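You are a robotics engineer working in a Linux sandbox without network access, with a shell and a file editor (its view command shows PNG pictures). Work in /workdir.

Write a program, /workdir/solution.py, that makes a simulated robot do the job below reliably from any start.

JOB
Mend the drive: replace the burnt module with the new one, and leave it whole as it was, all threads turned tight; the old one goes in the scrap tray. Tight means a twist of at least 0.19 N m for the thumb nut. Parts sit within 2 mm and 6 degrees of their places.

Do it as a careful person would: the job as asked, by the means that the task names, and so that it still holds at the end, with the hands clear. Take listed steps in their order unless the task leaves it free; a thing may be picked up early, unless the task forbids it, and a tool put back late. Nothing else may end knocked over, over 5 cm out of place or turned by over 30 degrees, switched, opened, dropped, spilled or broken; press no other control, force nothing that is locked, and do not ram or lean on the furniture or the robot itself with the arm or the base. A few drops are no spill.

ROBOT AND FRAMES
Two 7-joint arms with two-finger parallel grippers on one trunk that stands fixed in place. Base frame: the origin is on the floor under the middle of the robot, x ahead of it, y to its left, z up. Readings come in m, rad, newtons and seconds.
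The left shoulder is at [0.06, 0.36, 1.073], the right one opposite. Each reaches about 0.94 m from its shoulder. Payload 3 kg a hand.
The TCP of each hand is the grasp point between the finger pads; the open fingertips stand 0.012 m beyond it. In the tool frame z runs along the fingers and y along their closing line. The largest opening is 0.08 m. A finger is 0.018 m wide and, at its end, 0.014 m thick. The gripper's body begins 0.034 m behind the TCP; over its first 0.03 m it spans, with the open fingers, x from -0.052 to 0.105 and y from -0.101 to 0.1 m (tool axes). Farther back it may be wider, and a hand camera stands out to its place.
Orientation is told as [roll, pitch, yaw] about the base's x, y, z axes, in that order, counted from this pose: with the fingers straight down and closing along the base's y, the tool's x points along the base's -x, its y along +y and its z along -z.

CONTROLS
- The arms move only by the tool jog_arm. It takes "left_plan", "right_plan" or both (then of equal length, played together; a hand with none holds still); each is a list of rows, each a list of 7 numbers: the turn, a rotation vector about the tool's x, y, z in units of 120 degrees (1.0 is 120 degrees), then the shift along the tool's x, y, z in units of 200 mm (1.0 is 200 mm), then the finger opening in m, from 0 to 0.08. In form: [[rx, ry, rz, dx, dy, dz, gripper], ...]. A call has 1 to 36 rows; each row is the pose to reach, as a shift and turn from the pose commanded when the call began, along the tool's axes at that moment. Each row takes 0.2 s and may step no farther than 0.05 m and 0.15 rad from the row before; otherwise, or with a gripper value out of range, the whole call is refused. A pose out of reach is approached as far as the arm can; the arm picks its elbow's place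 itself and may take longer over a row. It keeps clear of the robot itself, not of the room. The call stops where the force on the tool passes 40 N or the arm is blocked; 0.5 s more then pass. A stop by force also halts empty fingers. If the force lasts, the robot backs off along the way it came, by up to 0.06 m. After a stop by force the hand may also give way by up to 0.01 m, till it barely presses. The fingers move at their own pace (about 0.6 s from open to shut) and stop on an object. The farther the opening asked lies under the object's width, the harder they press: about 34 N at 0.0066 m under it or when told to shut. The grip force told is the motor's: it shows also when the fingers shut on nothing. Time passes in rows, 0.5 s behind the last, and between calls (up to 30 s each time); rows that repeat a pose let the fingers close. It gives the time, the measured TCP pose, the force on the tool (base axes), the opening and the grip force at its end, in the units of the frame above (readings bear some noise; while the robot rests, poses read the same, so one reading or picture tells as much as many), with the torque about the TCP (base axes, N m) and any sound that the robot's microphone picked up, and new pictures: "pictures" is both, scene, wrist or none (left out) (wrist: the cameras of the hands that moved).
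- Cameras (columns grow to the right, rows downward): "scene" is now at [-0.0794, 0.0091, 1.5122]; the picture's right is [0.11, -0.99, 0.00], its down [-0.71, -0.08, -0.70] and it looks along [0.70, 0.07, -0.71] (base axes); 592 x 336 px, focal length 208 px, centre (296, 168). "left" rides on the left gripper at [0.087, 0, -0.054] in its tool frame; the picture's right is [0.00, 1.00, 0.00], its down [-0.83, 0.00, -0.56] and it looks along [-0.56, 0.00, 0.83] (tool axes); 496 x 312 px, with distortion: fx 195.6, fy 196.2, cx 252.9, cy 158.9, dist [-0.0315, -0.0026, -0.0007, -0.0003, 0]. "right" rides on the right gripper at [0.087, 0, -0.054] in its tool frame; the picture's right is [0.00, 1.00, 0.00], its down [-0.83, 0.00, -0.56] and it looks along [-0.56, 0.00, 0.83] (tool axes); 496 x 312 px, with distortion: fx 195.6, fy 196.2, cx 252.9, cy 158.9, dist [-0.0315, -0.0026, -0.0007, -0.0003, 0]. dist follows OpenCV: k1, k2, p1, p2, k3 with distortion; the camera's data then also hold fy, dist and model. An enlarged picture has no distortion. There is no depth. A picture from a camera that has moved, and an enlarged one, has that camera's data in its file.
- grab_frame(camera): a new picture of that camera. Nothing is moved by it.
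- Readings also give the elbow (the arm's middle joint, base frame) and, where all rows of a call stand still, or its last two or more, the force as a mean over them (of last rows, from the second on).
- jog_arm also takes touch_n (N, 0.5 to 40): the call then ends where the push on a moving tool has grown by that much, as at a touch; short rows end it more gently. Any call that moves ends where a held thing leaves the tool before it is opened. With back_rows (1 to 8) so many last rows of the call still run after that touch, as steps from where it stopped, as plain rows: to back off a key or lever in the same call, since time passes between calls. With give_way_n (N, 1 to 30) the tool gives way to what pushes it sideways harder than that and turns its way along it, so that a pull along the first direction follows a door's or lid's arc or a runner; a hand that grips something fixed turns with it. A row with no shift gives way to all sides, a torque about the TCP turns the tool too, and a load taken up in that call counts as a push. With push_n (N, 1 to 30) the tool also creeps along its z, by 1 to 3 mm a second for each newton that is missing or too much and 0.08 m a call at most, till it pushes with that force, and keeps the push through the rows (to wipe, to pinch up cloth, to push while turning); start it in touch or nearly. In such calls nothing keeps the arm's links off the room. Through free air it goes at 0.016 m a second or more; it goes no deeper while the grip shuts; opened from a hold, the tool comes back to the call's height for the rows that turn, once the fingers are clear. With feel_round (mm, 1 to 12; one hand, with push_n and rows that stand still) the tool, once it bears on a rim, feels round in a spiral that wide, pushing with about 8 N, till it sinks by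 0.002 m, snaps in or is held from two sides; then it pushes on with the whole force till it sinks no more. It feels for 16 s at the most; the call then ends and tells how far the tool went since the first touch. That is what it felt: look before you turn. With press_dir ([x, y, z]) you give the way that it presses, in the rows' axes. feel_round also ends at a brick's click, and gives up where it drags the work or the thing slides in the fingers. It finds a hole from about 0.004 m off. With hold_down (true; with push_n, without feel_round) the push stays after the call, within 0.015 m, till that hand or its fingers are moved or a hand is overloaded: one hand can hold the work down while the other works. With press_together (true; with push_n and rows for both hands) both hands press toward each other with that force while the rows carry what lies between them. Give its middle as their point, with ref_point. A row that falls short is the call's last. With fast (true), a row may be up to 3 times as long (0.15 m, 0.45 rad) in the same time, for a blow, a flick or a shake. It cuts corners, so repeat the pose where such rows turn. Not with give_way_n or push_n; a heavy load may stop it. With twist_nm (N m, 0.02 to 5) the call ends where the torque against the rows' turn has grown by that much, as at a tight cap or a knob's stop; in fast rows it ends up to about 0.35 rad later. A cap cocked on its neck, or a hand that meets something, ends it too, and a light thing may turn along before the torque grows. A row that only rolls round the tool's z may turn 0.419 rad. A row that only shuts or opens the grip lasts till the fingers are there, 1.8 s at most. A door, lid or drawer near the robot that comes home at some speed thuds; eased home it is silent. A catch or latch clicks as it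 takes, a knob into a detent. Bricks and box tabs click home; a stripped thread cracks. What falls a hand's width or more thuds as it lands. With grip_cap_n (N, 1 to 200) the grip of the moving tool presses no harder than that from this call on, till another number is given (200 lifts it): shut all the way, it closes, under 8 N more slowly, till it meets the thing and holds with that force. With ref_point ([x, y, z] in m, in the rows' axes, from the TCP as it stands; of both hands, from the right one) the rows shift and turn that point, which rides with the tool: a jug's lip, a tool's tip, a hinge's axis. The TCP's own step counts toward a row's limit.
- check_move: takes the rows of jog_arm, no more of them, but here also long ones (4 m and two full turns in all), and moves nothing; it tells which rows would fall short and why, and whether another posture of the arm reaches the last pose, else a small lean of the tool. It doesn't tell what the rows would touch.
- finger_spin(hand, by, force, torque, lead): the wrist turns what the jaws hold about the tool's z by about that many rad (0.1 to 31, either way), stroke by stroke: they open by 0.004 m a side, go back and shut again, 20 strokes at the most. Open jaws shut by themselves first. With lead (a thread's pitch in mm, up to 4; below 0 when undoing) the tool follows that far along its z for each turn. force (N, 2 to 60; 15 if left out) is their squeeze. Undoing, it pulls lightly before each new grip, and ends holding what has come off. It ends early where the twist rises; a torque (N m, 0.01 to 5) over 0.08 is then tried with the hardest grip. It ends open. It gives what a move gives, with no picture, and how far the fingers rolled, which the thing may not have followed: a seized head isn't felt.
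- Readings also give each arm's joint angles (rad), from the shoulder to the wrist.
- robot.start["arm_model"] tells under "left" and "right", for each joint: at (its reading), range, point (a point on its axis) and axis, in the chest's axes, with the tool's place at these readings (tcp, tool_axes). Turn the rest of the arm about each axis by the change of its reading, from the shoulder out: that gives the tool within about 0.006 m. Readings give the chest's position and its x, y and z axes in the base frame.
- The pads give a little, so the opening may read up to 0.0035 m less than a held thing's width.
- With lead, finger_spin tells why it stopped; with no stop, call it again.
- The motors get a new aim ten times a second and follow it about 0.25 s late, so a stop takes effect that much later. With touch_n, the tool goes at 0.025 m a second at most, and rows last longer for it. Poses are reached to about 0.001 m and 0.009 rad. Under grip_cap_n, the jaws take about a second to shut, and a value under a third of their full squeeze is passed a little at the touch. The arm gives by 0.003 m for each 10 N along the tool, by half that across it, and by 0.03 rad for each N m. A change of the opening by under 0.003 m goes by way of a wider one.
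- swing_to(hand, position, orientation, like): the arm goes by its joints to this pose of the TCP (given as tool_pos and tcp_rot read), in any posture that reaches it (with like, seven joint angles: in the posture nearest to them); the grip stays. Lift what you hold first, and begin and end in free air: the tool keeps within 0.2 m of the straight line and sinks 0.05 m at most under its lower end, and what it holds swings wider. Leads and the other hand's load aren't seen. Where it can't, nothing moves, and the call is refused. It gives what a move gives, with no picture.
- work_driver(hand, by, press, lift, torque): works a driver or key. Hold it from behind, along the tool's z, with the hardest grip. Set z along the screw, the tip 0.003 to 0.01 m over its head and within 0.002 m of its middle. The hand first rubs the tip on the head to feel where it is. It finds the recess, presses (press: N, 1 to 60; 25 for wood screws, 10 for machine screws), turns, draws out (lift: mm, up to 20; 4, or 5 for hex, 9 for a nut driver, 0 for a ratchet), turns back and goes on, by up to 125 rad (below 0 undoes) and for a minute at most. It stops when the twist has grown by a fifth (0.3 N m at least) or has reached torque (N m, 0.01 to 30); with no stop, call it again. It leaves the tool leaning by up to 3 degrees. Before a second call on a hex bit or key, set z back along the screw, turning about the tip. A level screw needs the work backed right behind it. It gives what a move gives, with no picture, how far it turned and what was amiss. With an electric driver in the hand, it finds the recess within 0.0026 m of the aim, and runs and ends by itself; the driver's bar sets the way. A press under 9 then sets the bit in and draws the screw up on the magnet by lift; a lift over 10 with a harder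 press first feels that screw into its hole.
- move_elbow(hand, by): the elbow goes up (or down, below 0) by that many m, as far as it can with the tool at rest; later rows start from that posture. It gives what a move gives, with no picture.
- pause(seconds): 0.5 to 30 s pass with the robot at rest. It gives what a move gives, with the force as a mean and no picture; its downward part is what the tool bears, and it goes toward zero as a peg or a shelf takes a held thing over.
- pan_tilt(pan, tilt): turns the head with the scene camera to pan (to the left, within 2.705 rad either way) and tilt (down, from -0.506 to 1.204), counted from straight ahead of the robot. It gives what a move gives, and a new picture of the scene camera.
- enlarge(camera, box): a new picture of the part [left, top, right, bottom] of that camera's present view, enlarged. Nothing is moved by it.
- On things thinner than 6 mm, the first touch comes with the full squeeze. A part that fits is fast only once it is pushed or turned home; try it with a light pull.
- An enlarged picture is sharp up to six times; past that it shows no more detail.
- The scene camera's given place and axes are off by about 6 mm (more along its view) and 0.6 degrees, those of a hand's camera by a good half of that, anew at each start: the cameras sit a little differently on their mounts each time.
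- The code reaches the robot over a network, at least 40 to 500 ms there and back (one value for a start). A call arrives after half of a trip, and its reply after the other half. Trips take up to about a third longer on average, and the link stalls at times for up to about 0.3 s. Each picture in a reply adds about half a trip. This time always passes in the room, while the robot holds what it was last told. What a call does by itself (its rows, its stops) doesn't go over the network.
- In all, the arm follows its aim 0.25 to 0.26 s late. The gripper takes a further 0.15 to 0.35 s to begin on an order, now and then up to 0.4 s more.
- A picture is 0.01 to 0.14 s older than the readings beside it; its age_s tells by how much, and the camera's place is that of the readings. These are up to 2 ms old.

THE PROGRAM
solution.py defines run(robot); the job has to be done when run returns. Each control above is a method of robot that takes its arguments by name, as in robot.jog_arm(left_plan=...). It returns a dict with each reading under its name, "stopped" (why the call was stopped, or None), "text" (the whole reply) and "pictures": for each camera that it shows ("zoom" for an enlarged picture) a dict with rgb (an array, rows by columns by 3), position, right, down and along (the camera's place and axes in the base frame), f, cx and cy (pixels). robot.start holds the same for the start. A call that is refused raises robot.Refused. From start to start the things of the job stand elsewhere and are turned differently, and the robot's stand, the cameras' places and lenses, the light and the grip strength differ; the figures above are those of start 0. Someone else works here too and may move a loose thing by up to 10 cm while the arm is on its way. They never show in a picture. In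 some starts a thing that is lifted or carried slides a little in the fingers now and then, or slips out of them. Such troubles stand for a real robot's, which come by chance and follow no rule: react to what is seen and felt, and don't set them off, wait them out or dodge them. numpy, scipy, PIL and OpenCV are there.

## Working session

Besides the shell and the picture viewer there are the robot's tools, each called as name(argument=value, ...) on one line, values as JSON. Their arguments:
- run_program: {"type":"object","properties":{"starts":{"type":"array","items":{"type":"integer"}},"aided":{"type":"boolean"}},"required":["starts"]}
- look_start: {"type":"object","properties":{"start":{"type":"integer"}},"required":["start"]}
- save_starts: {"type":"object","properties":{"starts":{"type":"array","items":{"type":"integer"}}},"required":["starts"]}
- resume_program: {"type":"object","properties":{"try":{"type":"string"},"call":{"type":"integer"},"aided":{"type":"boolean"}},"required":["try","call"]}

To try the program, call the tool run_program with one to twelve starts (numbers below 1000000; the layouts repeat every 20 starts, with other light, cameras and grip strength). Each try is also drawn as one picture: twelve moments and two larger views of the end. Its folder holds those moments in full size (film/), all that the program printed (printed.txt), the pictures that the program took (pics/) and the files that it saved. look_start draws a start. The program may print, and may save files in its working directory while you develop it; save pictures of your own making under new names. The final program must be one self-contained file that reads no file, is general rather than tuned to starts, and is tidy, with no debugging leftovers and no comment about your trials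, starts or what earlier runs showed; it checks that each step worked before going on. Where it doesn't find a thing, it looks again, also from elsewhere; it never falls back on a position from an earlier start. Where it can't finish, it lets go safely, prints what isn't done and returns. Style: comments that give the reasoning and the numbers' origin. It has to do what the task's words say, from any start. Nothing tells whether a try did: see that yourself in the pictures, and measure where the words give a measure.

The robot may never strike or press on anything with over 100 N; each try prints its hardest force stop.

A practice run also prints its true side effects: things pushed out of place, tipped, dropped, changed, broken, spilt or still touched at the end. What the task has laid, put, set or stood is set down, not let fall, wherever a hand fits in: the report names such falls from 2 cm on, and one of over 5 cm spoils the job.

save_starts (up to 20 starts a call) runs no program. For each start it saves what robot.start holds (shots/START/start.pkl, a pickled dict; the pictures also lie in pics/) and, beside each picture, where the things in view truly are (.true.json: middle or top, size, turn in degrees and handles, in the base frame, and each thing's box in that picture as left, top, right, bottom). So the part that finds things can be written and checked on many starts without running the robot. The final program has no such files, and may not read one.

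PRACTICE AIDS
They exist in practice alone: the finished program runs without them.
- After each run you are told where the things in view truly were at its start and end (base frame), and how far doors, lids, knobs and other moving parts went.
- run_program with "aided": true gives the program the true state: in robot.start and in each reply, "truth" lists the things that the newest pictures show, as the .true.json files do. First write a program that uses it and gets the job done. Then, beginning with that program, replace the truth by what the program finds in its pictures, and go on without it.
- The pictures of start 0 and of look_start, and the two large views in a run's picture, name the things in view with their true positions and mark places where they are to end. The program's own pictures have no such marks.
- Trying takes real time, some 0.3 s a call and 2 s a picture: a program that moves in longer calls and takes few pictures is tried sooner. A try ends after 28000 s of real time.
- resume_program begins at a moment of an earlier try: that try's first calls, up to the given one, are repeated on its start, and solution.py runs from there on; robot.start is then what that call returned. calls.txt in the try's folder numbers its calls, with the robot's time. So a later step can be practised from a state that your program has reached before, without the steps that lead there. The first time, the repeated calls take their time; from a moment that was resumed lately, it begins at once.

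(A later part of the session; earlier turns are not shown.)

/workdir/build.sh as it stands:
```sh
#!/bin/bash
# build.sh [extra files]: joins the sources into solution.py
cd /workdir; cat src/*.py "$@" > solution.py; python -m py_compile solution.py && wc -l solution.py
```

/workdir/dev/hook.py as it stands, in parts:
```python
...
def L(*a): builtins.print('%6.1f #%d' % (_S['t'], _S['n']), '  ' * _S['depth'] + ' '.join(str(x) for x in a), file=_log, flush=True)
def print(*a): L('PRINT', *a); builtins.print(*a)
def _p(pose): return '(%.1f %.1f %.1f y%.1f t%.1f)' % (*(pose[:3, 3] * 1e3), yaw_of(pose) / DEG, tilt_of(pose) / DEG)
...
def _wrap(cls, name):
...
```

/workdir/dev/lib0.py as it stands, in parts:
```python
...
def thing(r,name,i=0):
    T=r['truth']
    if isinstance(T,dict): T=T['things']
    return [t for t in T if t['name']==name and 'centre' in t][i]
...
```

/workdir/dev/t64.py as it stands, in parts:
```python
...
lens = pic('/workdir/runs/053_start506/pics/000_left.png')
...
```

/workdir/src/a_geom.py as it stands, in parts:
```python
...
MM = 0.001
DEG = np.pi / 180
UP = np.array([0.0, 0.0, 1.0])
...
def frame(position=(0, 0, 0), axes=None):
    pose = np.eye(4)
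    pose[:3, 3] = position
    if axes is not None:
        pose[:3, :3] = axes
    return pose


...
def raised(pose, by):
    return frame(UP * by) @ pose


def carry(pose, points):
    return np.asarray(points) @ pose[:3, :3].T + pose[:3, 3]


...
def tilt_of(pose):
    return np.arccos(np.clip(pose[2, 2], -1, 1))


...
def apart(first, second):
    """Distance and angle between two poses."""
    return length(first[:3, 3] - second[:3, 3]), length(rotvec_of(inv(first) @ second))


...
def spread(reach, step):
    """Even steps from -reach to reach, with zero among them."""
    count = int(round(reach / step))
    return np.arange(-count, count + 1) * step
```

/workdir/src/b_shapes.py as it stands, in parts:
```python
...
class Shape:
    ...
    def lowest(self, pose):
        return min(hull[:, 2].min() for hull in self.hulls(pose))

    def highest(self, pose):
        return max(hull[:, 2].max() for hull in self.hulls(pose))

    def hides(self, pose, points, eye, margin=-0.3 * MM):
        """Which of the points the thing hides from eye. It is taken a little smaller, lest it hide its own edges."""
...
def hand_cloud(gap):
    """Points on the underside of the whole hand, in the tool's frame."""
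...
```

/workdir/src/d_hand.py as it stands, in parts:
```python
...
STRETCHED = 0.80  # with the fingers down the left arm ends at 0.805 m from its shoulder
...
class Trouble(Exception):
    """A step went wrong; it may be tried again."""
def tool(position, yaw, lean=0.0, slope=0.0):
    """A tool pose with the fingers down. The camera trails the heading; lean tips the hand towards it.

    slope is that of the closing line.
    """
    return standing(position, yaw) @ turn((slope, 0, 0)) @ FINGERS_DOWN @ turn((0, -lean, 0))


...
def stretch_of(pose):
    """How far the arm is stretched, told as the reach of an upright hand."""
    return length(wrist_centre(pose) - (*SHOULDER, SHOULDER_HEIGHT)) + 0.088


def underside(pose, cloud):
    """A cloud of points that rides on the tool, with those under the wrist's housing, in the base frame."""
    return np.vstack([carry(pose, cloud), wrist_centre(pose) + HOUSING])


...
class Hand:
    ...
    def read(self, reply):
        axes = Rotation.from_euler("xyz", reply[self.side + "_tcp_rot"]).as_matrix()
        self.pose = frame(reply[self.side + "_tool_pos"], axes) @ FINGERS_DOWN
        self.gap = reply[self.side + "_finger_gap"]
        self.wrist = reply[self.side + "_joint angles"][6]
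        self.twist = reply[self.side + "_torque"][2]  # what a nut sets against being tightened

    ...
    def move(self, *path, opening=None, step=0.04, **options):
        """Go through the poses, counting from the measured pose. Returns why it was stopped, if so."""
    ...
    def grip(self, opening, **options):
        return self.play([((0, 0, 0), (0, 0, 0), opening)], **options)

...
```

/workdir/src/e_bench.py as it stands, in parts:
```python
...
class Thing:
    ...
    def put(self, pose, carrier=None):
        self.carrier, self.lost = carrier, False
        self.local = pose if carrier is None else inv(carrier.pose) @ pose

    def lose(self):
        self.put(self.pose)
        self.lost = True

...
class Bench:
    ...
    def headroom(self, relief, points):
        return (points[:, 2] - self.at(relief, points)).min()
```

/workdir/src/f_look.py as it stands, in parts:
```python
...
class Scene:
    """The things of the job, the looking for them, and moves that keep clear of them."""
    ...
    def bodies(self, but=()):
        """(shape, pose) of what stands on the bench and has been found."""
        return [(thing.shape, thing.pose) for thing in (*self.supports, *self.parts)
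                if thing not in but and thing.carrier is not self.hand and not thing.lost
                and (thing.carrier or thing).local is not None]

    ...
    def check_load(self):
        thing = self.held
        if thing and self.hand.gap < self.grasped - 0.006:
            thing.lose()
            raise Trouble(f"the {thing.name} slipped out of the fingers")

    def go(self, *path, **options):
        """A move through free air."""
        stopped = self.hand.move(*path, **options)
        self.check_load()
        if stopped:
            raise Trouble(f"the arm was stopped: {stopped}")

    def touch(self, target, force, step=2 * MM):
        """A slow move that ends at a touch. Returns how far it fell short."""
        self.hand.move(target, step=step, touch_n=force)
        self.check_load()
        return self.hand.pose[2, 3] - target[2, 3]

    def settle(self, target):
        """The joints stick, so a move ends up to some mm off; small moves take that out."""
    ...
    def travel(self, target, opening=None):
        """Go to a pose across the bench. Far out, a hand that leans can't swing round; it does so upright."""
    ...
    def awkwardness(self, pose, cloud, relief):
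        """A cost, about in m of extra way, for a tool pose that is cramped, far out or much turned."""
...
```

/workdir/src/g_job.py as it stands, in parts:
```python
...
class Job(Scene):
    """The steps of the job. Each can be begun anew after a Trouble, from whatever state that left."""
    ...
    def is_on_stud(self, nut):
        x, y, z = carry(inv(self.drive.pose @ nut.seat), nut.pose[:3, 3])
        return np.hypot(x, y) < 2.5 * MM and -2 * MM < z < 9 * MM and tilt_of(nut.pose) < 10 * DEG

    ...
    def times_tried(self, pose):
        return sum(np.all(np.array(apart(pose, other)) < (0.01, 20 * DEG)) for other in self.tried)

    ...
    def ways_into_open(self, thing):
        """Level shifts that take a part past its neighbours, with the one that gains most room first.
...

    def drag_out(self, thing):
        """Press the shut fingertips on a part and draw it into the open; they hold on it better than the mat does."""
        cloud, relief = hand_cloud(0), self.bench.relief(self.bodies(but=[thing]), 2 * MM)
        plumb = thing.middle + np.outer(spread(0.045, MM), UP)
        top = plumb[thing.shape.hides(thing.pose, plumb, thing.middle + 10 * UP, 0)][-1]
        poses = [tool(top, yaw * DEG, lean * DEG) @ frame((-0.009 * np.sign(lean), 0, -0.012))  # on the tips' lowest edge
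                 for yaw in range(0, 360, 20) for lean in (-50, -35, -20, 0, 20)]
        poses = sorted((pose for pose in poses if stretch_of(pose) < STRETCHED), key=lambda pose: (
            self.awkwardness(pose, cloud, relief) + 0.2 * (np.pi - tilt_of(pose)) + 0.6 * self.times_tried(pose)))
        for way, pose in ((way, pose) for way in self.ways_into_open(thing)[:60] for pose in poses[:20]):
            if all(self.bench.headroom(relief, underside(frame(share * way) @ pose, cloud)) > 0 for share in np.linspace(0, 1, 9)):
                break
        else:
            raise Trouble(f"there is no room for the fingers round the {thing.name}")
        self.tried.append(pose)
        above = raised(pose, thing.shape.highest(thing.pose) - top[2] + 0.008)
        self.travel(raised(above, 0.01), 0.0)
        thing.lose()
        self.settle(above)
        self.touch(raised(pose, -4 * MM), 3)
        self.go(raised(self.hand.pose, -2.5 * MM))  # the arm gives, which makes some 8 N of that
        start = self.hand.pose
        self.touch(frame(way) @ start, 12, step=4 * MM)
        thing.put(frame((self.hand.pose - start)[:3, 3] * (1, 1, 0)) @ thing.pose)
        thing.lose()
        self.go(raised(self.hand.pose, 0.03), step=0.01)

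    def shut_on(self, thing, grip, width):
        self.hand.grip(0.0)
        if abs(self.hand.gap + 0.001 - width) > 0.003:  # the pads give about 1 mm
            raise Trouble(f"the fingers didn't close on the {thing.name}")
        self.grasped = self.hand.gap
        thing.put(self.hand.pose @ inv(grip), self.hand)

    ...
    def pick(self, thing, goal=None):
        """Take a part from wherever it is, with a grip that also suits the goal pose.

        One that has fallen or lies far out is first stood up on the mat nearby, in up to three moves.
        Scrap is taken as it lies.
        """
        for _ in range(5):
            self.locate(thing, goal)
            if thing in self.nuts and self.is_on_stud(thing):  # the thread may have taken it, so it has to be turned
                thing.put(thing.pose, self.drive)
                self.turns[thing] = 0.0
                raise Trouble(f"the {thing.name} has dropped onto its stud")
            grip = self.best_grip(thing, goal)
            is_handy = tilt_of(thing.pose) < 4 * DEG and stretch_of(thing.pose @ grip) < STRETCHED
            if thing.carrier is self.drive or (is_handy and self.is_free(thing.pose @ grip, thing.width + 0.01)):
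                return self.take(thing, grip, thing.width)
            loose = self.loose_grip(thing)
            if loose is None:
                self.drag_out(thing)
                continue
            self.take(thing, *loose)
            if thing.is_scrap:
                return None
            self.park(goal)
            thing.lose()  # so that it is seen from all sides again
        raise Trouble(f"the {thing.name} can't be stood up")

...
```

resume_program(try="053_start506", call=180, aided=true)

```text
start 506: the program ran to its end; ended at 840 s after 234 calls; force stops 9, the hardest at 40 N; side effects: none; picture: runs/057_start506/film.png
truly, at the start (base frame, m): motor drive middle [0.667, 0.054, 0.787], turned -160.0 degrees; new module middle [0.523, -0.071, 0.755], turned -32.0 degrees; drive heat sink middle [0.667, 0.054, 0.786], turned -160.0 degrees; drive fan middle [0.667, 0.054, 0.805], turned -160.0 degrees; finger guard middle [0.667, 0.054, 0.818], turned -160.0 degrees; thumb nut middle [0.701, 0.066, 0.83], turned -160.0 degrees; thumb nut middle [0.633, 0.041, 0.83], turned -160.0 degrees; scrap tray top [0.601, -0.191, 0.744], turned -135.0 degrees; scrap tray middle [0.601, -0.191, 0.752], turned -135.0 degrees; spares plate middle [0.523, -0.071, 0.744], turned -122.0 degrees; motor drive leaflet middle [0.88, -0.172, 0.873], turned -137.0 degrees
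truly, at the end (base frame, m): motor drive middle [0.666, 0.054, 0.787], turned -160.0 degrees; new module middle [0.523, -0.071, 0.755], turned -32.0 degrees; drive heat sink middle [0.621, 0.16, 0.752], turned -160.0 degrees; drive fan middle [0.72, 0.201, 0.747], turned -160.0 degrees; finger guard middle [0.682, -0.07, 0.745], turned 156.0 degrees; thumb nut middle [0.779, 0.13, 0.747], turned 65.0 degrees; thumb nut middle [0.408, -0.043, 0.747], turned 121.0 degrees; burnt module middle [0.669, -0.146, 0.747], turned 152.0 degrees; scrap tray top [0.601, -0.191, 0.744], turned -135.0 degrees; spares plate middle [0.523, -0.071, 0.744], turned -122.0 degrees
place [ 0.418 -0.06   0.74 ] 0.06039379 0.20742017
base F5/5 gap0  moved 23 | F5/2 gap10 e tool passed its moved 12 | F4/5 gap0  moved 19 | F7/-0 gap0 e tool passed its moved 3 | F8/2 gap14 e tool passed its moved 3 | F7/7 gap0  moved 21
light F3/0 gap9 e tool passed its moved 5 | F4/4 gap4 e tool passed its moved 1 | F4/3 gap0  moved 18 | F4/4 gap0 e tool changed by moved 8 | F5/0 gap14 e tool passed its moved 3 | F3/5 gap0  moved 17
gap4 F6/0 gap4 e tool passed its moved 3 | F5/-1 gap4 e tool passed its moved 6 | F5/6 gap5  moved 21 | F6/6 gap4  moved 20 | F6/1 gap4 e tool passed its moved 9 | F4/4 gap4  moved 17
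one F4/4 gap0  moved 24 | F5/6 gap0  moved 21 | F5/5 gap0  moved 16 | F5/5 gap0  moved 21 | F5/6 gap0  moved 19 | F5/4 gap0  moved 14
lean F2/2 gap0  moved 23 | F5/-1 gap0  moved 6 | F4/0 gap0  moved 5 | F5/5 gap0  moved 22 | F5/5 gap0  moved 21 | F4/5 gap0  moved 23
gap4lean F5/3 gap3  moved 25 | F5/0 gap4  moved 1 | F5/3 gap4  moved 11 | F6/4 gap5  moved 12 | F4/3 gap4 e tool changed by moved 13 | F5/0 gap3  moved 10
```

```bash
cd /workdir; python - <<'E'
p='src/g_job.py'; s=open(p).read()
a=s.index('    def drag_out(self, thing):'); b=s.index('    def shut_on(')
s=s[:a]+'''    def plan_drag(self, thing):
        """A tool pose with a fingertip on the part's middle, and a way into the open along which the hand is free."""
        cloud, relief = hand_cloud(0), self.bench.relief(self.bodies(but=[thing]), 2 * MM)
        plumb = thing.middle + np.outer(spread(0.045, MM), UP)
        top = plumb[thing.shape.hides(thing.pose, plumb, thing.middle + 10 * UP, 0)][-1]
        # It is one tip that bears, on its lowest edge if it leans; a nut would catch in the seam between the two.
        poses = [tool(top, yaw * DEG, lean * DEG) @ frame((-0.009 * np.sign(lean), 0.007, -0.012))
                 for yaw in range(0, 360, 20) for lean in (-50, -35, -20, 0, 20)]
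        poses = sorted((pose for pose in poses if stretch_of(pose) < STRETCHED), key=lambda pose: (
            self.awkwardness(pose, cloud, relief) + 0.3 * (np.pi - tilt_of(pose)) + 0.6 * self.times_tried(pose)))
        for way in self.ways_into_open(thing)[:60]:
            for pose in poses[:20]:
                path = np.outer(np.linspace(0, 1, 17), way)[:, None] + underside(pose, cloud)
                if self.bench.headroom(relief, path.reshape(-1, 3)) > 0:
                    self.tried.append(pose)
                    return pose, way
        raise Trouble(f"there is no room for the fingers round the {thing.name}")

    def drag_out(self, thing):
        """Press the shut fingers on a part and draw it into the open; they hold on it better than the mat does."""
        pose, way = self.plan_drag(thing)
        above = raised(pose, thing.shape.highest(thing.pose) + 0.008 - carry(pose, hand_cloud(0))[:, 2].min())
        self.travel(raised(above, 0.01), 0.0)
        thing.lose()
        self.settle(above)
        self.touch(raised(pose, -4 * MM), 3)
        self.go(raised(self.hand.pose, -2 * MM))  # the arm gives, so that makes some 5 N
        start = self.hand.pose
        self.touch(frame(way) @ start, 12, step=4 * MM)
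        thing.put(frame((self.hand.pose - start)[:3, 3] * (1, 1, 0)) @ thing.pose)
        thing.lose()
        self.go(raised(self.hand.pose, 0.03), step=0.01)

'''+s[b:]
old='''        One that has fallen or lies far out is first stood up on the mat nearby, in up to three moves.
        Scrap is taken as it lies.
'''
new='''        One that has fallen or lies far out is first stood up on the mat nearby, in up to three moves.
        Scrap is taken as it lies. Where the fingers have no room, the part is first drawn into the open.
'''
assert s.count(old)==1; s=s.replace(old,new)
open(p,'w').write(s)
E
cat > dev/inject3.py <<'E'


# ---- practice only: let go of the load now and then, and pretend that the fingers have no room
for _n in ('drag_out',): _wrap(Job, _n)
_ALL = ['first nut', 'second nut', 'finger guard', 'fan', 'heat sink', 'burnt module', 'new module']
_rng = None; _drops = {}; _plan = None; _force = set()
def _init(self):
    global _rng, _plan
    if _rng is None:
        _rng = np.random.default_rng(int(abs(self.lens['position'][1]) * 1e4) + 7)
        _plan = {_ALL[k]: 0.3 for k in _rng.choice(5, 1, replace=False)}; _plan.update({'burnt module': 0.45, 'new module': 0.6}); L('PLAN', _plan)
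_go = Scene.go
def _go2(self, *path, **options):
    _init(self); t = self.held
    if t and t.name in _plan and not _drops.get(t.name) and apart(self.hand.pose, path[-1])[0] > 0.008 and _rng.random() < _plan[t.name]:
        _drops[t.name] = 1; _force.add(t.name)
        poses = self.hand.way(path, 0.005, 0.05); k = _rng.integers(len(poses) // 3, len(poses))
        self.hand.move(*poses[k % 4:k + 1:4], step=0.03)
        L('INJECT drop', t.name, _p(t.pose)); self.hand.grip(self.hand.gap + 0.004); self.hand.move(raised(self.hand.pose, 0.012), step=0.004); self.hand.gap = 0.0
        self.check_load()
    return _go(self, *path, **options)
Scene.go = _go2
_locate = Job.locate
def _locate2(self, thing, goal):
    _locate(self, thing, goal)
    if thing.name in _force and not (thing in self.nuts and self.is_on_stud(thing)):
        _force.discard(thing.name); a = thing.pose; L('INJECT drag', thing.name, _p(a))
        self.drag_out(thing); b = thing.middle; _locate(self, thing, goal)
        m = carry(a, UP * thing.size[2] / 2)
        builtins.print('DRAG', thing.name, 'z %.0f tilt %.0f' % (thing.shape.lowest(a) * 1e3 - 740, tilt_of(a) / DEG), 'hand', np.round((b - m)[:2] * 1e3), 'part', np.round((thing.middle - m) * 1e3), 'tilt %.0f' % (tilt_of(thing.pose) / DEG))
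Job.locate = _locate2
E
./build.sh && OMP_NUM_THREADS=1 python dev/t64.py | tail -8; ./build.sh dev/hook.py dev/inject3.py
```

```text
1967 solution.py
travel [ 675.5 -140.9  786.4] -20 160 0.743
settle [ 675.5 -140.9  776.4] -20 160 0.745
touch [ 675.5 -140.9  763.4] -20 160 0.747
go [ 675.5 -140.9  761.4] -20 160 0.748
touch [ 666.9 -117.4  761.4] -20 160 0.727
go [ 666.9 -117.4  791.4] -20 160 0.721
0.03506803512573242
[ 0.6604495  -0.12250768  0.747     ] True
2100 solution.py
```

run_program(starts=[0,3,4,6,8,10,11,15,18,19], aided=true)

```text
start 0: the program ran to its end; ended at 1278 s after 623 calls; force stops 1, the hardest at 40 N; side effects: none; picture: runs/058_start0/film.png
truly, at the start (base frame, m): motor drive middle [0.812, 0.095, 0.787], turned -140.0 degrees; new module middle [0.564, -0.011, 0.755], turned -38.0 degrees; drive heat sink middle [0.812, 0.094, 0.786], turned -140.0 degrees; drive fan middle [0.812, 0.094, 0.805], turned -140.0 degrees; finger guard middle [0.812, 0.095, 0.818], turned -140.0 degrees; thumb nut middle [0.84, 0.118, 0.83], turned -140.0 degrees; thumb nut middle [0.785, 0.071, 0.83], turned -140.0 degrees; scrap tray top [0.672, -0.05, 0.744], turned -135.0 degrees; spares plate middle [0.564, -0.011, 0.744], turned -128.0 degrees; scrap tray middle [0.672, -0.05, 0.752], turned -135.0 degrees
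truly, at the end (base frame, m): motor drive middle [0.79, 0.103, 0.787], turned -139.0 degrees; new module middle [0.789, 0.103, 0.767], turned 41.0 degrees; drive heat sink middle [0.79, 0.102, 0.786], turned -139.0 degrees; drive fan middle [0.79, 0.103, 0.805], turned -139.0 degrees; finger guard middle [0.79, 0.102, 0.818], turned -139.0 degrees; thumb nut middle [0.817, 0.126, 0.83], turned 134.0 degrees; thumb nut middle [0.763, 0.079, 0.83], turned -33.0 degrees; burnt module middle [0.672, -0.049, 0.751], turned -137.0 degrees; scrap tray top [0.672, -0.05, 0.744], turned -135.0 degrees; spares plate middle [0.564, -0.011, 0.744], turned -128.0 degrees; scrap tray middle [0.672, -0.05, 0.752], turned -135.0 degrees
Trying again, as the second nut slipped out of the fingers.
DRAG second nut z -0 tilt 1 hand [ 7. -0.] part [ 3. -1. -0.] tilt 1
Trying again, as the burnt module slipped out of the fingers.
DRAG burnt module z 0 tilt 179 hand [12. 15.] part [12. 13. -0.] tilt 179
Trying again, as the new module slipped out of the fingers.
DRAG new module z 1 tilt 162 hand [-11.  64.] part [-2.  7. -5.] tilt 179
The drive is mended, both nuts are tight and the burnt module lies in the scrap tray.

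start 3: the program ran to its end; ended at 1154 s after 554 calls; force stops 0; side effects: none; picture: runs/058_start3/film.png
truly, at the start (base frame, m): motor drive middle [0.768, 0.138, 0.787], turned -129.0 degrees; new module middle [0.445, 0.008, 0.755], turned -60.0 degrees; drive heat sink middle [0.768, 0.138, 0.786], turned -129.0 degrees; drive fan middle [0.768, 0.138, 0.805], turned -129.0 degrees; finger guard middle [0.768, 0.138, 0.818], turned -129.0 degrees; thumb nut middle [0.791, 0.166, 0.83], turned -129.0 degrees; thumb nut middle [0.746, 0.11, 0.83], turned -129.0 degrees; scrap tray top [0.558, -0.093, 0.744], turned 166.0 degrees; scrap tray middle [0.558, -0.093, 0.752], turned 166.0 degrees; spares plate middle [0.445, 0.008, 0.744], turned -150.0 degrees; motor drive leaflet middle [0.798, -0.119, 0.873], turned -135.0 degrees
truly, at the end (base frame, m): motor drive middle [0.767, 0.138, 0.787], turned -129.0 degrees; new module middle [0.767, 0.138, 0.767], turned -128.0 degrees; drive heat sink middle [0.767, 0.137, 0.786], turned -129.0 degrees; drive fan middle [0.766, 0.138, 0.805], turned -129.0 degrees; finger guard middle [0.767, 0.137, 0.818], turned -129.0 degrees; thumb nut middle [0.789, 0.166, 0.83], turned 120.0 degrees; thumb nut middle [0.744, 0.11, 0.83], turned 101.0 degrees; burnt module middle [0.559, -0.095, 0.751], turned -104.0 degrees; scrap tray top [0.558, -0.093, 0.744], turned 166.0 degrees; spares plate middle [0.445, 0.008, 0.744], turned -150.0 degrees; placer nozzle middle [0.868, 0.371, 0.769], turned -135.0 degrees; mini reel middle [0.919, 0.285, 0.793], turned -135.0 degrees
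Trying again, as the burnt module slipped out of the fingers.
DRAG burnt module z 0 tilt 163 hand [27. 15.] part [25. 13. -4.] tilt 180
Trying again, as the fingers met something on the way to the burnt module.
Trying again, as the fingers met something on the way to the burnt module.
Trying again, as the new module slipped out of the fingers.
DRAG new module z 24 tilt 1 hand [15.  0.] part [14. -1.  0.] tilt 0
The drive is mended, both nuts are tight and the burnt module lies in the scrap tray.

start 4: the program ran to its end; ended at 1028 s after 480 calls; force stops 0; side effects: none; picture: runs/058_start4/film.png
truly, at the start (base frame, m): motor drive middle [0.663, 0.245, 0.787], turned -129.0 degrees; new module middle [0.35, 0.107, 0.755], turned -57.0 degrees; drive heat sink middle [0.663, 0.245, 0.786], turned -129.0 degrees; drive fan middle [0.663, 0.245, 0.805], turned -129.0 degrees; finger guard middle [0.663, 0.245, 0.818], turned -129.0 degrees; thumb nut middle [0.686, 0.273, 0.83], turned -129.0 degrees; thumb nut middle [0.64, 0.217, 0.83], turned -129.0 degrees; scrap tray top [0.575, -0.011, 0.744], turned -77.0 degrees; spares plate middle [0.35, 0.107, 0.744], turned -147.0 degrees; scrap tray middle [0.575, -0.011, 0.752], turned -77.0 degrees
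truly, at the end (base frame, m): motor drive middle [0.664, 0.245, 0.787], turned -129.0 degrees; new module middle [0.664, 0.245, 0.767], turned -129.0 degrees; drive heat sink middle [0.664, 0.245, 0.786], turned -129.0 degrees; drive fan middle [0.664, 0.245, 0.805], turned -129.0 degrees; finger guard middle [0.664, 0.245, 0.818], turned -129.0 degrees; thumb nut middle [0.686, 0.273, 0.83], turned 101.0 degrees; thumb nut middle [0.641, 0.217, 0.83], turned 155.0 degrees; burnt module middle [0.576, -0.01, 0.751], turned -77.0 degrees; scrap tray top [0.575, -0.011, 0.744], turned -77.0 degrees; spares plate middle [0.35, 0.107, 0.744], turned -147.0 degrees; scrap tray middle [0.575, -0.011, 0.752], turned -77.0 degrees
Trying again, as the burnt module slipped out of the fingers.
DRAG burnt module z 19 tilt 8 hand [34. 61.] part [ 2.  7. -2.] tilt 0
Trying again, as the new module slipped out of the fingers.
DRAG new module z -0 tilt 0 hand [-13.  16.] part [-11.  15.  -0.] tilt 1
The drive is mended, both nuts are tight and the burnt module lies in the scrap tray.

start 6: the program ran to its end; ended at 1518 s after 708 calls; force stops 0; side effects: none; picture: runs/058_start6/film.png
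truly, at the start (base frame, m): motor drive middle [0.667, 0.054, 0.787], turned -160.0 degrees; new module middle [0.523, -0.071, 0.755], turned -32.0 degrees; drive heat sink middle [0.667, 0.054, 0.786], turned -160.0 degrees; drive fan middle [0.667, 0.054, 0.805], turned -160.0 degrees; finger guard middle [0.667, 0.054, 0.818], turned -160.0 degrees; thumb nut middle [0.701, 0.066, 0.83], turned -160.0 degrees; thumb nut middle [0.633, 0.041, 0.83], turned -160.0 degrees; scrap tray top [0.601, -0.191, 0.744], turned -135.0 degrees; scrap tray middle [0.601, -0.191, 0.752], turned -135.0 degrees; spares plate middle [0.523, -0.071, 0.744], turned -122.0 degrees; motor drive leaflet middle [0.88, -0.172, 0.873], turned -137.0 degrees
truly, at the end (base frame, m): motor drive middle [0.669, 0.059, 0.787], turned -161.0 degrees; new module middle [0.669, 0.059, 0.767], turned 19.0 degrees; drive heat sink middle [0.669, 0.059, 0.786], turned -161.0 degrees; drive fan middle [0.669, 0.058, 0.805], turned -161.0 degrees; finger guard middle [0.669, 0.058, 0.818], turned -161.0 degrees; thumb nut middle [0.704, 0.07, 0.83], turned 35.0 degrees; thumb nut middle [0.635, 0.047, 0.83], turned 87.0 degrees; burnt module middle [0.601, -0.19, 0.751], turned -120.0 degrees; scrap tray top [0.602, -0.191, 0.744], turned -135.0 degrees; spares plate middle [0.523, -0.071, 0.744], turned -122.0 degrees
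Trying again, as the burnt module slipped out of the fingers.
DRAG burnt module z 4 tilt 0 hand [ 0. 15.] part [ 1. 15.  0.] tilt 0
Trying again, as the new module slipped out of the fingers.
DRAG new module z 0 tilt 180 hand [-34.   0.] part [-34.   0.  -0.] tilt 180
Trying again, as something is in the way under the new module.
Trying again, as the second nut slipped out of the fingers.
DRAG second nut z -0 tilt 179 hand [14.  0.] part [ 6. -1.  0.] tilt 180
Trying again, as the fingers met something on the way to the second nut.
The drive is mended, both nuts are tight and the burnt module lies in the scrap tray.

start 8: the program ran to its end; ended at 1434 s after 605 calls; force stops 0; side effects: none; picture: runs/058_start8/film.png
truly, at the start (base frame, m): motor drive middle [0.77, 0.065, 0.787], turned -123.0 degrees; new module middle [0.488, -0.151, 0.755], turned -44.0 degrees; drive heat sink middle [0.77, 0.065, 0.786], turned -123.0 degrees; drive fan middle [0.77, 0.065, 0.805], turned -123.0 degrees; finger guard middle [0.77, 0.065, 0.818], turned -123.0 degrees; thumb nut middle [0.79, 0.095, 0.83], turned -123.0 degrees; thumb nut middle [0.75, 0.035, 0.83], turned -123.0 degrees; burnt module middle [0.77, 0.065, 0.767], turned -123.0 degrees; scrap tray top [0.614, -0.188, 0.744], turned 66.0 degrees; scrap tray middle [0.614, -0.188, 0.752], turned 66.0 degrees; spares plate middle [0.488, -0.151, 0.744], turned -134.0 degrees; motor drive leaflet middle [0.833, -0.226, 0.873], turned -135.0 degrees
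truly, at the end (base frame, m): motor drive middle [0.767, 0.066, 0.787], turned -122.0 degrees; new module middle [0.767, 0.065, 0.767], turned 58.0 degrees; drive heat sink middle [0.767, 0.066, 0.786], turned -122.0 degrees; drive fan middle [0.768, 0.066, 0.805], turned -122.0 degrees; finger guard middle [0.767, 0.065, 0.818], turned -122.0 degrees; thumb nut middle [0.786, 0.096, 0.83], turned 134.0 degrees; thumb nut middle [0.748, 0.035, 0.83], turned -90.0 degrees; burnt module middle [0.617, -0.189, 0.751], turned -109.0 degrees; scrap tray top [0.614, -0.188, 0.744], turned 66.0 degrees; placer nozzle middle [0.903, 0.265, 0.769], turned -135.0 degrees
Trying again, as the second nut slipped out of the fingers.
DRAG second nut z -0 tilt 1 hand [15. -0.] part [12. -1. -0.] tilt 1
Trying again, as the burnt module slipped out of the fingers.
DRAG burnt module z 20 tilt 8 hand [22. 62.] part [ 7. 19. -2.] tilt 0
Trying again, as the new module slipped out of the fingers.
DRAG new module z 0 tilt 179 hand [ 9. 10.] part [ 9. 10. -0.] tilt 180
The drive is mended, both nuts are tight and the burnt module lies in the scrap tray.

start 10: the program ran to its end; ended at 1399 s after 612 calls; force stops 0; side effects: none; picture: runs/058_start10/film.png
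truly, at the start (base frame, m): motor drive middle [0.701, 0.069, 0.787], turned -134.0 degrees; new module middle [0.439, -0.028, 0.755], turned -44.0 degrees; drive heat sink middle [0.701, 0.069, 0.786], turned -134.0 degrees; drive fan middle [0.701, 0.069, 0.805], turned -134.0 degrees; finger guard middle [0.701, 0.069, 0.818], turned -134.0 degrees; thumb nut middle [0.726, 0.095, 0.83], turned -134.0 degrees; thumb nut middle [0.677, 0.043, 0.83], turned -134.0 degrees; scrap tray top [0.601, -0.12, 0.744], turned -135.0 degrees; scrap tray middle [0.601, -0.12, 0.752], turned -135.0 degrees; spares plate middle [0.439, -0.028, 0.744], turned -134.0 degrees; motor drive leaflet middle [0.84, -0.134, 0.873], turned -135.0 degrees
truly, at the end (base frame, m): motor drive middle [0.699, 0.072, 0.787], turned -133.0 degrees; new module middle [0.699, 0.072, 0.767], turned -133.0 degrees; drive heat sink middle [0.699, 0.072, 0.786], turned -133.0 degrees; drive fan middle [0.699, 0.072, 0.805], turned -133.0 degrees; finger guard middle [0.699, 0.072, 0.818], turned -133.0 degrees; thumb nut middle [0.723, 0.099, 0.83], turned 77.0 degrees; thumb nut middle [0.675, 0.046, 0.83], turned -88.0 degrees; burnt module middle [0.601, -0.12, 0.751], turned -92.0 degrees; scrap tray top [0.601, -0.12, 0.744], turned -135.0 degrees; spares plate middle [0.439, -0.028, 0.744], turned -134.0 degrees
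Trying again, as the fan slipped out of the fingers.
DRAG fan z -0 tilt 19 hand [51. 30.] part [ 4.  3. -1.] tilt 18
Trying again, as the burnt module slipped out of the fingers.
DRAG burnt module z -0 tilt 180 hand [-26.  46.] part [-26.  47.  -0.] tilt 180
Trying again, as the new module slipped out of the fingers.
DRAG new module z -1 tilt 0 hand [ 9. 12.] part [ 9. 12. -0.] tilt 0
The drive is mended, both nuts are tight and the burnt module lies in the scrap tray.

start 11: the program ran to its end; ended at 642 s after 275 calls; force stops 0; side effects: none; picture: runs/058_start11/film.png
truly, at the start (base frame, m): motor drive middle [0.597, 0.07, 0.787], turned -163.0 degrees; new module middle [0.355, -0.074, 0.755], turned -54.0 degrees; drive heat sink middle [0.597, 0.07, 0.786], turned -163.0 degrees; drive fan middle [0.597, 0.07, 0.805], turned -163.0 degrees; finger guard middle [0.597, 0.07, 0.818], turned -163.0 degrees; thumb nut middle [0.632, 0.081, 0.83], turned -163.0 degrees; thumb nut middle [0.563, 0.059, 0.83], turned -163.0 degrees; scrap tray top [0.561, -0.139, 0.744], turned -13.0 degrees; scrap tray middle [0.561, -0.139, 0.752], turned -13.0 degrees; spares plate middle [0.355, -0.074, 0.744], turned -144.0 degrees; motor drive leaflet middle [0.832, -0.15, 0.873], turned -133.0 degrees
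truly, at the end (base frame, m): motor drive middle [0.598, 0.071, 0.787], turned -162.0 degrees; new module middle [0.75, 0.37, 0.756], turned -4.0 degrees; drive heat sink middle [0.62, 0.21, 0.752], turned -162.0 degrees; drive fan middle [0.719, 0.17, 0.747], turned -162.0 degrees; finger guard middle [0.65, -0.04, 0.745], turned 153.0 degrees; thumb nut middle [0.731, 0.091, 0.747], turned 63.0 degrees; thumb nut middle [0.471, 0.022, 0.747], turned 108.0 degrees; burnt module middle [0.559, -0.14, 0.751], turned 167.0 degrees; scrap tray top [0.561, -0.139, 0.744], turned -13.0 degrees; placer nozzle middle [0.868, 0.3, 0.769], turned -135.0 degrees; placer nozzle middle [0.904, 0.337, 0.769], turned -135.0 degrees
Trying again, as the burnt module slipped out of the fingers.
DRAG burnt module z 20 tilt 0 hand [65. 24.] part [63. 24.  0.] tilt 0
Trying again, as the new module slipped out of the fingers.
DRAG new module z 0 tilt 180 hand [-20.  -4.] part [-18.  -5.   0.] tilt 180
Trying again, as something is in the way under the new module.
Trying again, as the arm was stopped: stopped in row 5 (left hand): the arm was blocked; the commanded pose is now the measured one.
Trying again, as something is in the way under the new module.
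Trying again, as something is in the way under the new module.
Trying again, as something is in the way under the new module.
Trying again, as something is in the way under the new module.
Stopped, as something is in the way under the new module. Not done: fit the new module; fit the heat sink; fit the fan; fit the finger guard; screw the first nut on; screw the second nut on; tighten the second nut; tighten the first nut; slide the drive back; check the drive

start 15: the program ran to its end; ended at 1588 s after 650 calls; force stops 2, the hardest at 40 N; side effects: none; picture: runs/058_start15/film.png
truly, at the start (base frame, m): motor drive middle [0.582, 0.004, 0.787], turned -146.0 degrees; new module middle [0.471, -0.131, 0.755], turned -39.0 degrees; drive heat sink middle [0.582, 0.004, 0.786], turned -146.0 degrees; drive fan middle [0.582, 0.004, 0.805], turned -146.0 degrees; finger guard middle [0.582, 0.004, 0.818], turned -146.0 degrees; thumb nut middle [0.612, 0.025, 0.83], turned -146.0 degrees; thumb nut middle [0.552, -0.016, 0.83], turned -146.0 degrees; scrap tray top [0.55, -0.208, 0.744], turned -111.0 degrees; scrap tray middle [0.55, -0.208, 0.752], turned -111.0 degrees; spares plate middle [0.471, -0.131, 0.744], turned -129.0 degrees
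truly, at the end (base frame, m): motor drive middle [0.581, 0.004, 0.787], turned -146.0 degrees; new module middle [0.581, 0.004, 0.767], turned -146.0 degrees; drive heat sink middle [0.581, 0.004, 0.786], turned -146.0 degrees; drive fan middle [0.58, 0.004, 0.805], turned -146.0 degrees; finger guard middle [0.58, 0.004, 0.818], turned -146.0 degrees; thumb nut middle [0.611, 0.024, 0.83], turned -152.0 degrees; thumb nut middle [0.551, -0.016, 0.83], turned -97.0 degrees; burnt module middle [0.555, -0.209, 0.751], turned -110.0 degrees; scrap tray top [0.55, -0.208, 0.744], turned -111.0 degrees; spares plate middle [0.471, -0.131, 0.744], turned -129.0 degrees
Trying again, as the second nut slipped out of the fingers.
DRAG second nut z -0 tilt 179 hand [22. 12.] part [14.  6.  0.] tilt 180
Trying again, as the burnt module slipped out of the fingers.
DRAG burnt module z 19 tilt 0 hand [54. 45.] part [53. 44. -0.] tilt 0
Trying again, as the new module slipped out of the fingers.
Trying again, as the new module slipped out of the fingers.
Trying again, as there is no room for the fingers round the new module.
Trying again, as the arm was stopped: stopped in row 22 (left hand): the force on the tool passed its limit at 40 N (the readings are from after the stop); the commanded pose is now the measured one.
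Trying again, as the arm was stopped: stopped in row 4 (left hand): the force on the tool passed its limit at 40 N (the readings are from after the stop); the commanded pose is now the measured one.
The drive is mended, both nuts are tight and the burnt module lies in the scrap tray.

start 18: the program ran to its end; ended at 1209 s after 542 calls; force stops 0; side effects: none; picture: runs/058_start18/film.png
truly, at the start (base frame, m): motor drive middle [0.681, 0.115, 0.787], turned -172.0 degrees; new module middle [0.545, 0.027, 0.755], turned -48.0 degrees; drive heat sink middle [0.681, 0.115, 0.786], turned -172.0 degrees; drive fan middle [0.681, 0.115, 0.805], turned -172.0 degrees; finger guard middle [0.681, 0.115, 0.818], turned -172.0 degrees; thumb nut middle [0.717, 0.12, 0.83], turned -172.0 degrees; thumb nut middle [0.645, 0.11, 0.83], turned -172.0 degrees; scrap tray top [0.53, -0.12, 0.744], turned -135.0 degrees; scrap tray middle [0.53, -0.12, 0.752], turned -135.0 degrees; motor drive leaflet middle [0.785, -0.111, 0.873], turned -136.0 degrees; spares plate middle [0.545, 0.027, 0.744], turned -138.0 degrees; placer nozzle middle [0.868, 0.371, 0.769], turned -135.0 degrees; mini reel middle [0.919, 0.285, 0.793], turned -135.0 degrees
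truly, at the end (base frame, m): motor drive middle [0.678, 0.116, 0.787], turned -172.0 degrees; new module middle [0.679, 0.117, 0.767], turned -172.0 degrees; drive heat sink middle [0.678, 0.117, 0.786], turned -172.0 degrees; drive fan middle [0.678, 0.117, 0.805], turned -172.0 degrees; finger guard middle [0.678, 0.117, 0.818], turned -172.0 degrees; thumb nut middle [0.714, 0.122, 0.83], turned 47.0 degrees; thumb nut middle [0.643, 0.111, 0.83], turned 142.0 degrees; burnt module middle [0.53, -0.121, 0.751], turned -135.0 degrees; scrap tray top [0.53, -0.12, 0.744], turned -135.0 degrees; spares plate middle [0.545, 0.027, 0.744], turned -138.0 degrees
Trying again, as the second nut slipped out of the fingers.
Trying again, as the new module slipped out of the fingers.
DRAG new module z -0 tilt 91 hand [19. 16.] part [18. 15. -0.] tilt 91
The drive is mended, both nuts are tight and the burnt module lies in the scrap tray.

start 19: the program ran to its end; ended at 1560 s after 692 calls; force stops 1, the hardest at 40 N; side effects: none; picture: runs/058_start19/film.png
truly, at the start (base frame, m): motor drive middle [0.774, 0.066, 0.787], turned -161.0 degrees; new module middle [0.467, -0.109, 0.755], turned -41.0 degrees; drive heat sink middle [0.774, 0.065, 0.786], turned -161.0 degrees; drive fan middle [0.774, 0.065, 0.805], turned -161.0 degrees; finger guard middle [0.774, 0.066, 0.818], turned -161.0 degrees; thumb nut middle [0.808, 0.077, 0.83], turned -161.0 degrees; thumb nut middle [0.74, 0.054, 0.83], turned -161.0 degrees; scrap tray top [0.701, -0.124, 0.744], turned 22.0 degrees; spares plate middle [0.467, -0.109, 0.744], turned -131.0 degrees; scrap tray middle [0.701, -0.124, 0.752], turned 22.0 degrees
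truly, at the end (base frame, m): motor drive middle [0.752, 0.075, 0.787], turned -158.0 degrees; drive heat sink middle [0.751, 0.075, 0.786], turned -158.0 degrees; drive fan middle [0.752, 0.075, 0.805], turned -158.0 degrees; finger guard middle [0.751, 0.074, 0.818], turned -158.0 degrees; thumb nut middle [0.785, 0.088, 0.83], turned 40.0 degrees; thumb nut middle [0.718, 0.061, 0.83], turned -36.0 degrees; burnt module middle [0.702, -0.124, 0.751], turned -159.0 degrees; scrap tray top [0.701, -0.124, 0.744], turned 22.0 degrees; spares plate middle [0.467, -0.109, 0.744], turned -131.0 degrees
Trying again, as the heat sink slipped out of the fingers.
Trying again, as the burnt module slipped out of the fingers.
DRAG burnt module z 20 tilt 0 hand [60. 35.] part [59. 35. -0.] tilt 1
Trying again, as the new module slipped out of the fingers.
DRAG new module z -0 tilt 0 hand [ -9. -10.] part [-10. -10.  -0.] tilt 0
Trying again, as the fan slipped out of the fingers.
DRAG fan z -0 tilt 180 hand [-0. 15.] part [ 0. 15. -0.] tilt 180
Trying again, as the arm was stopped: stopped in row 5 (left hand): the force on the tool passed its limit at 40 N (the readings are from after the stop); the commanded pose is now the measured one.
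The drive is mended, both nuts are tight and the burnt module lies in the scrap tray.
```

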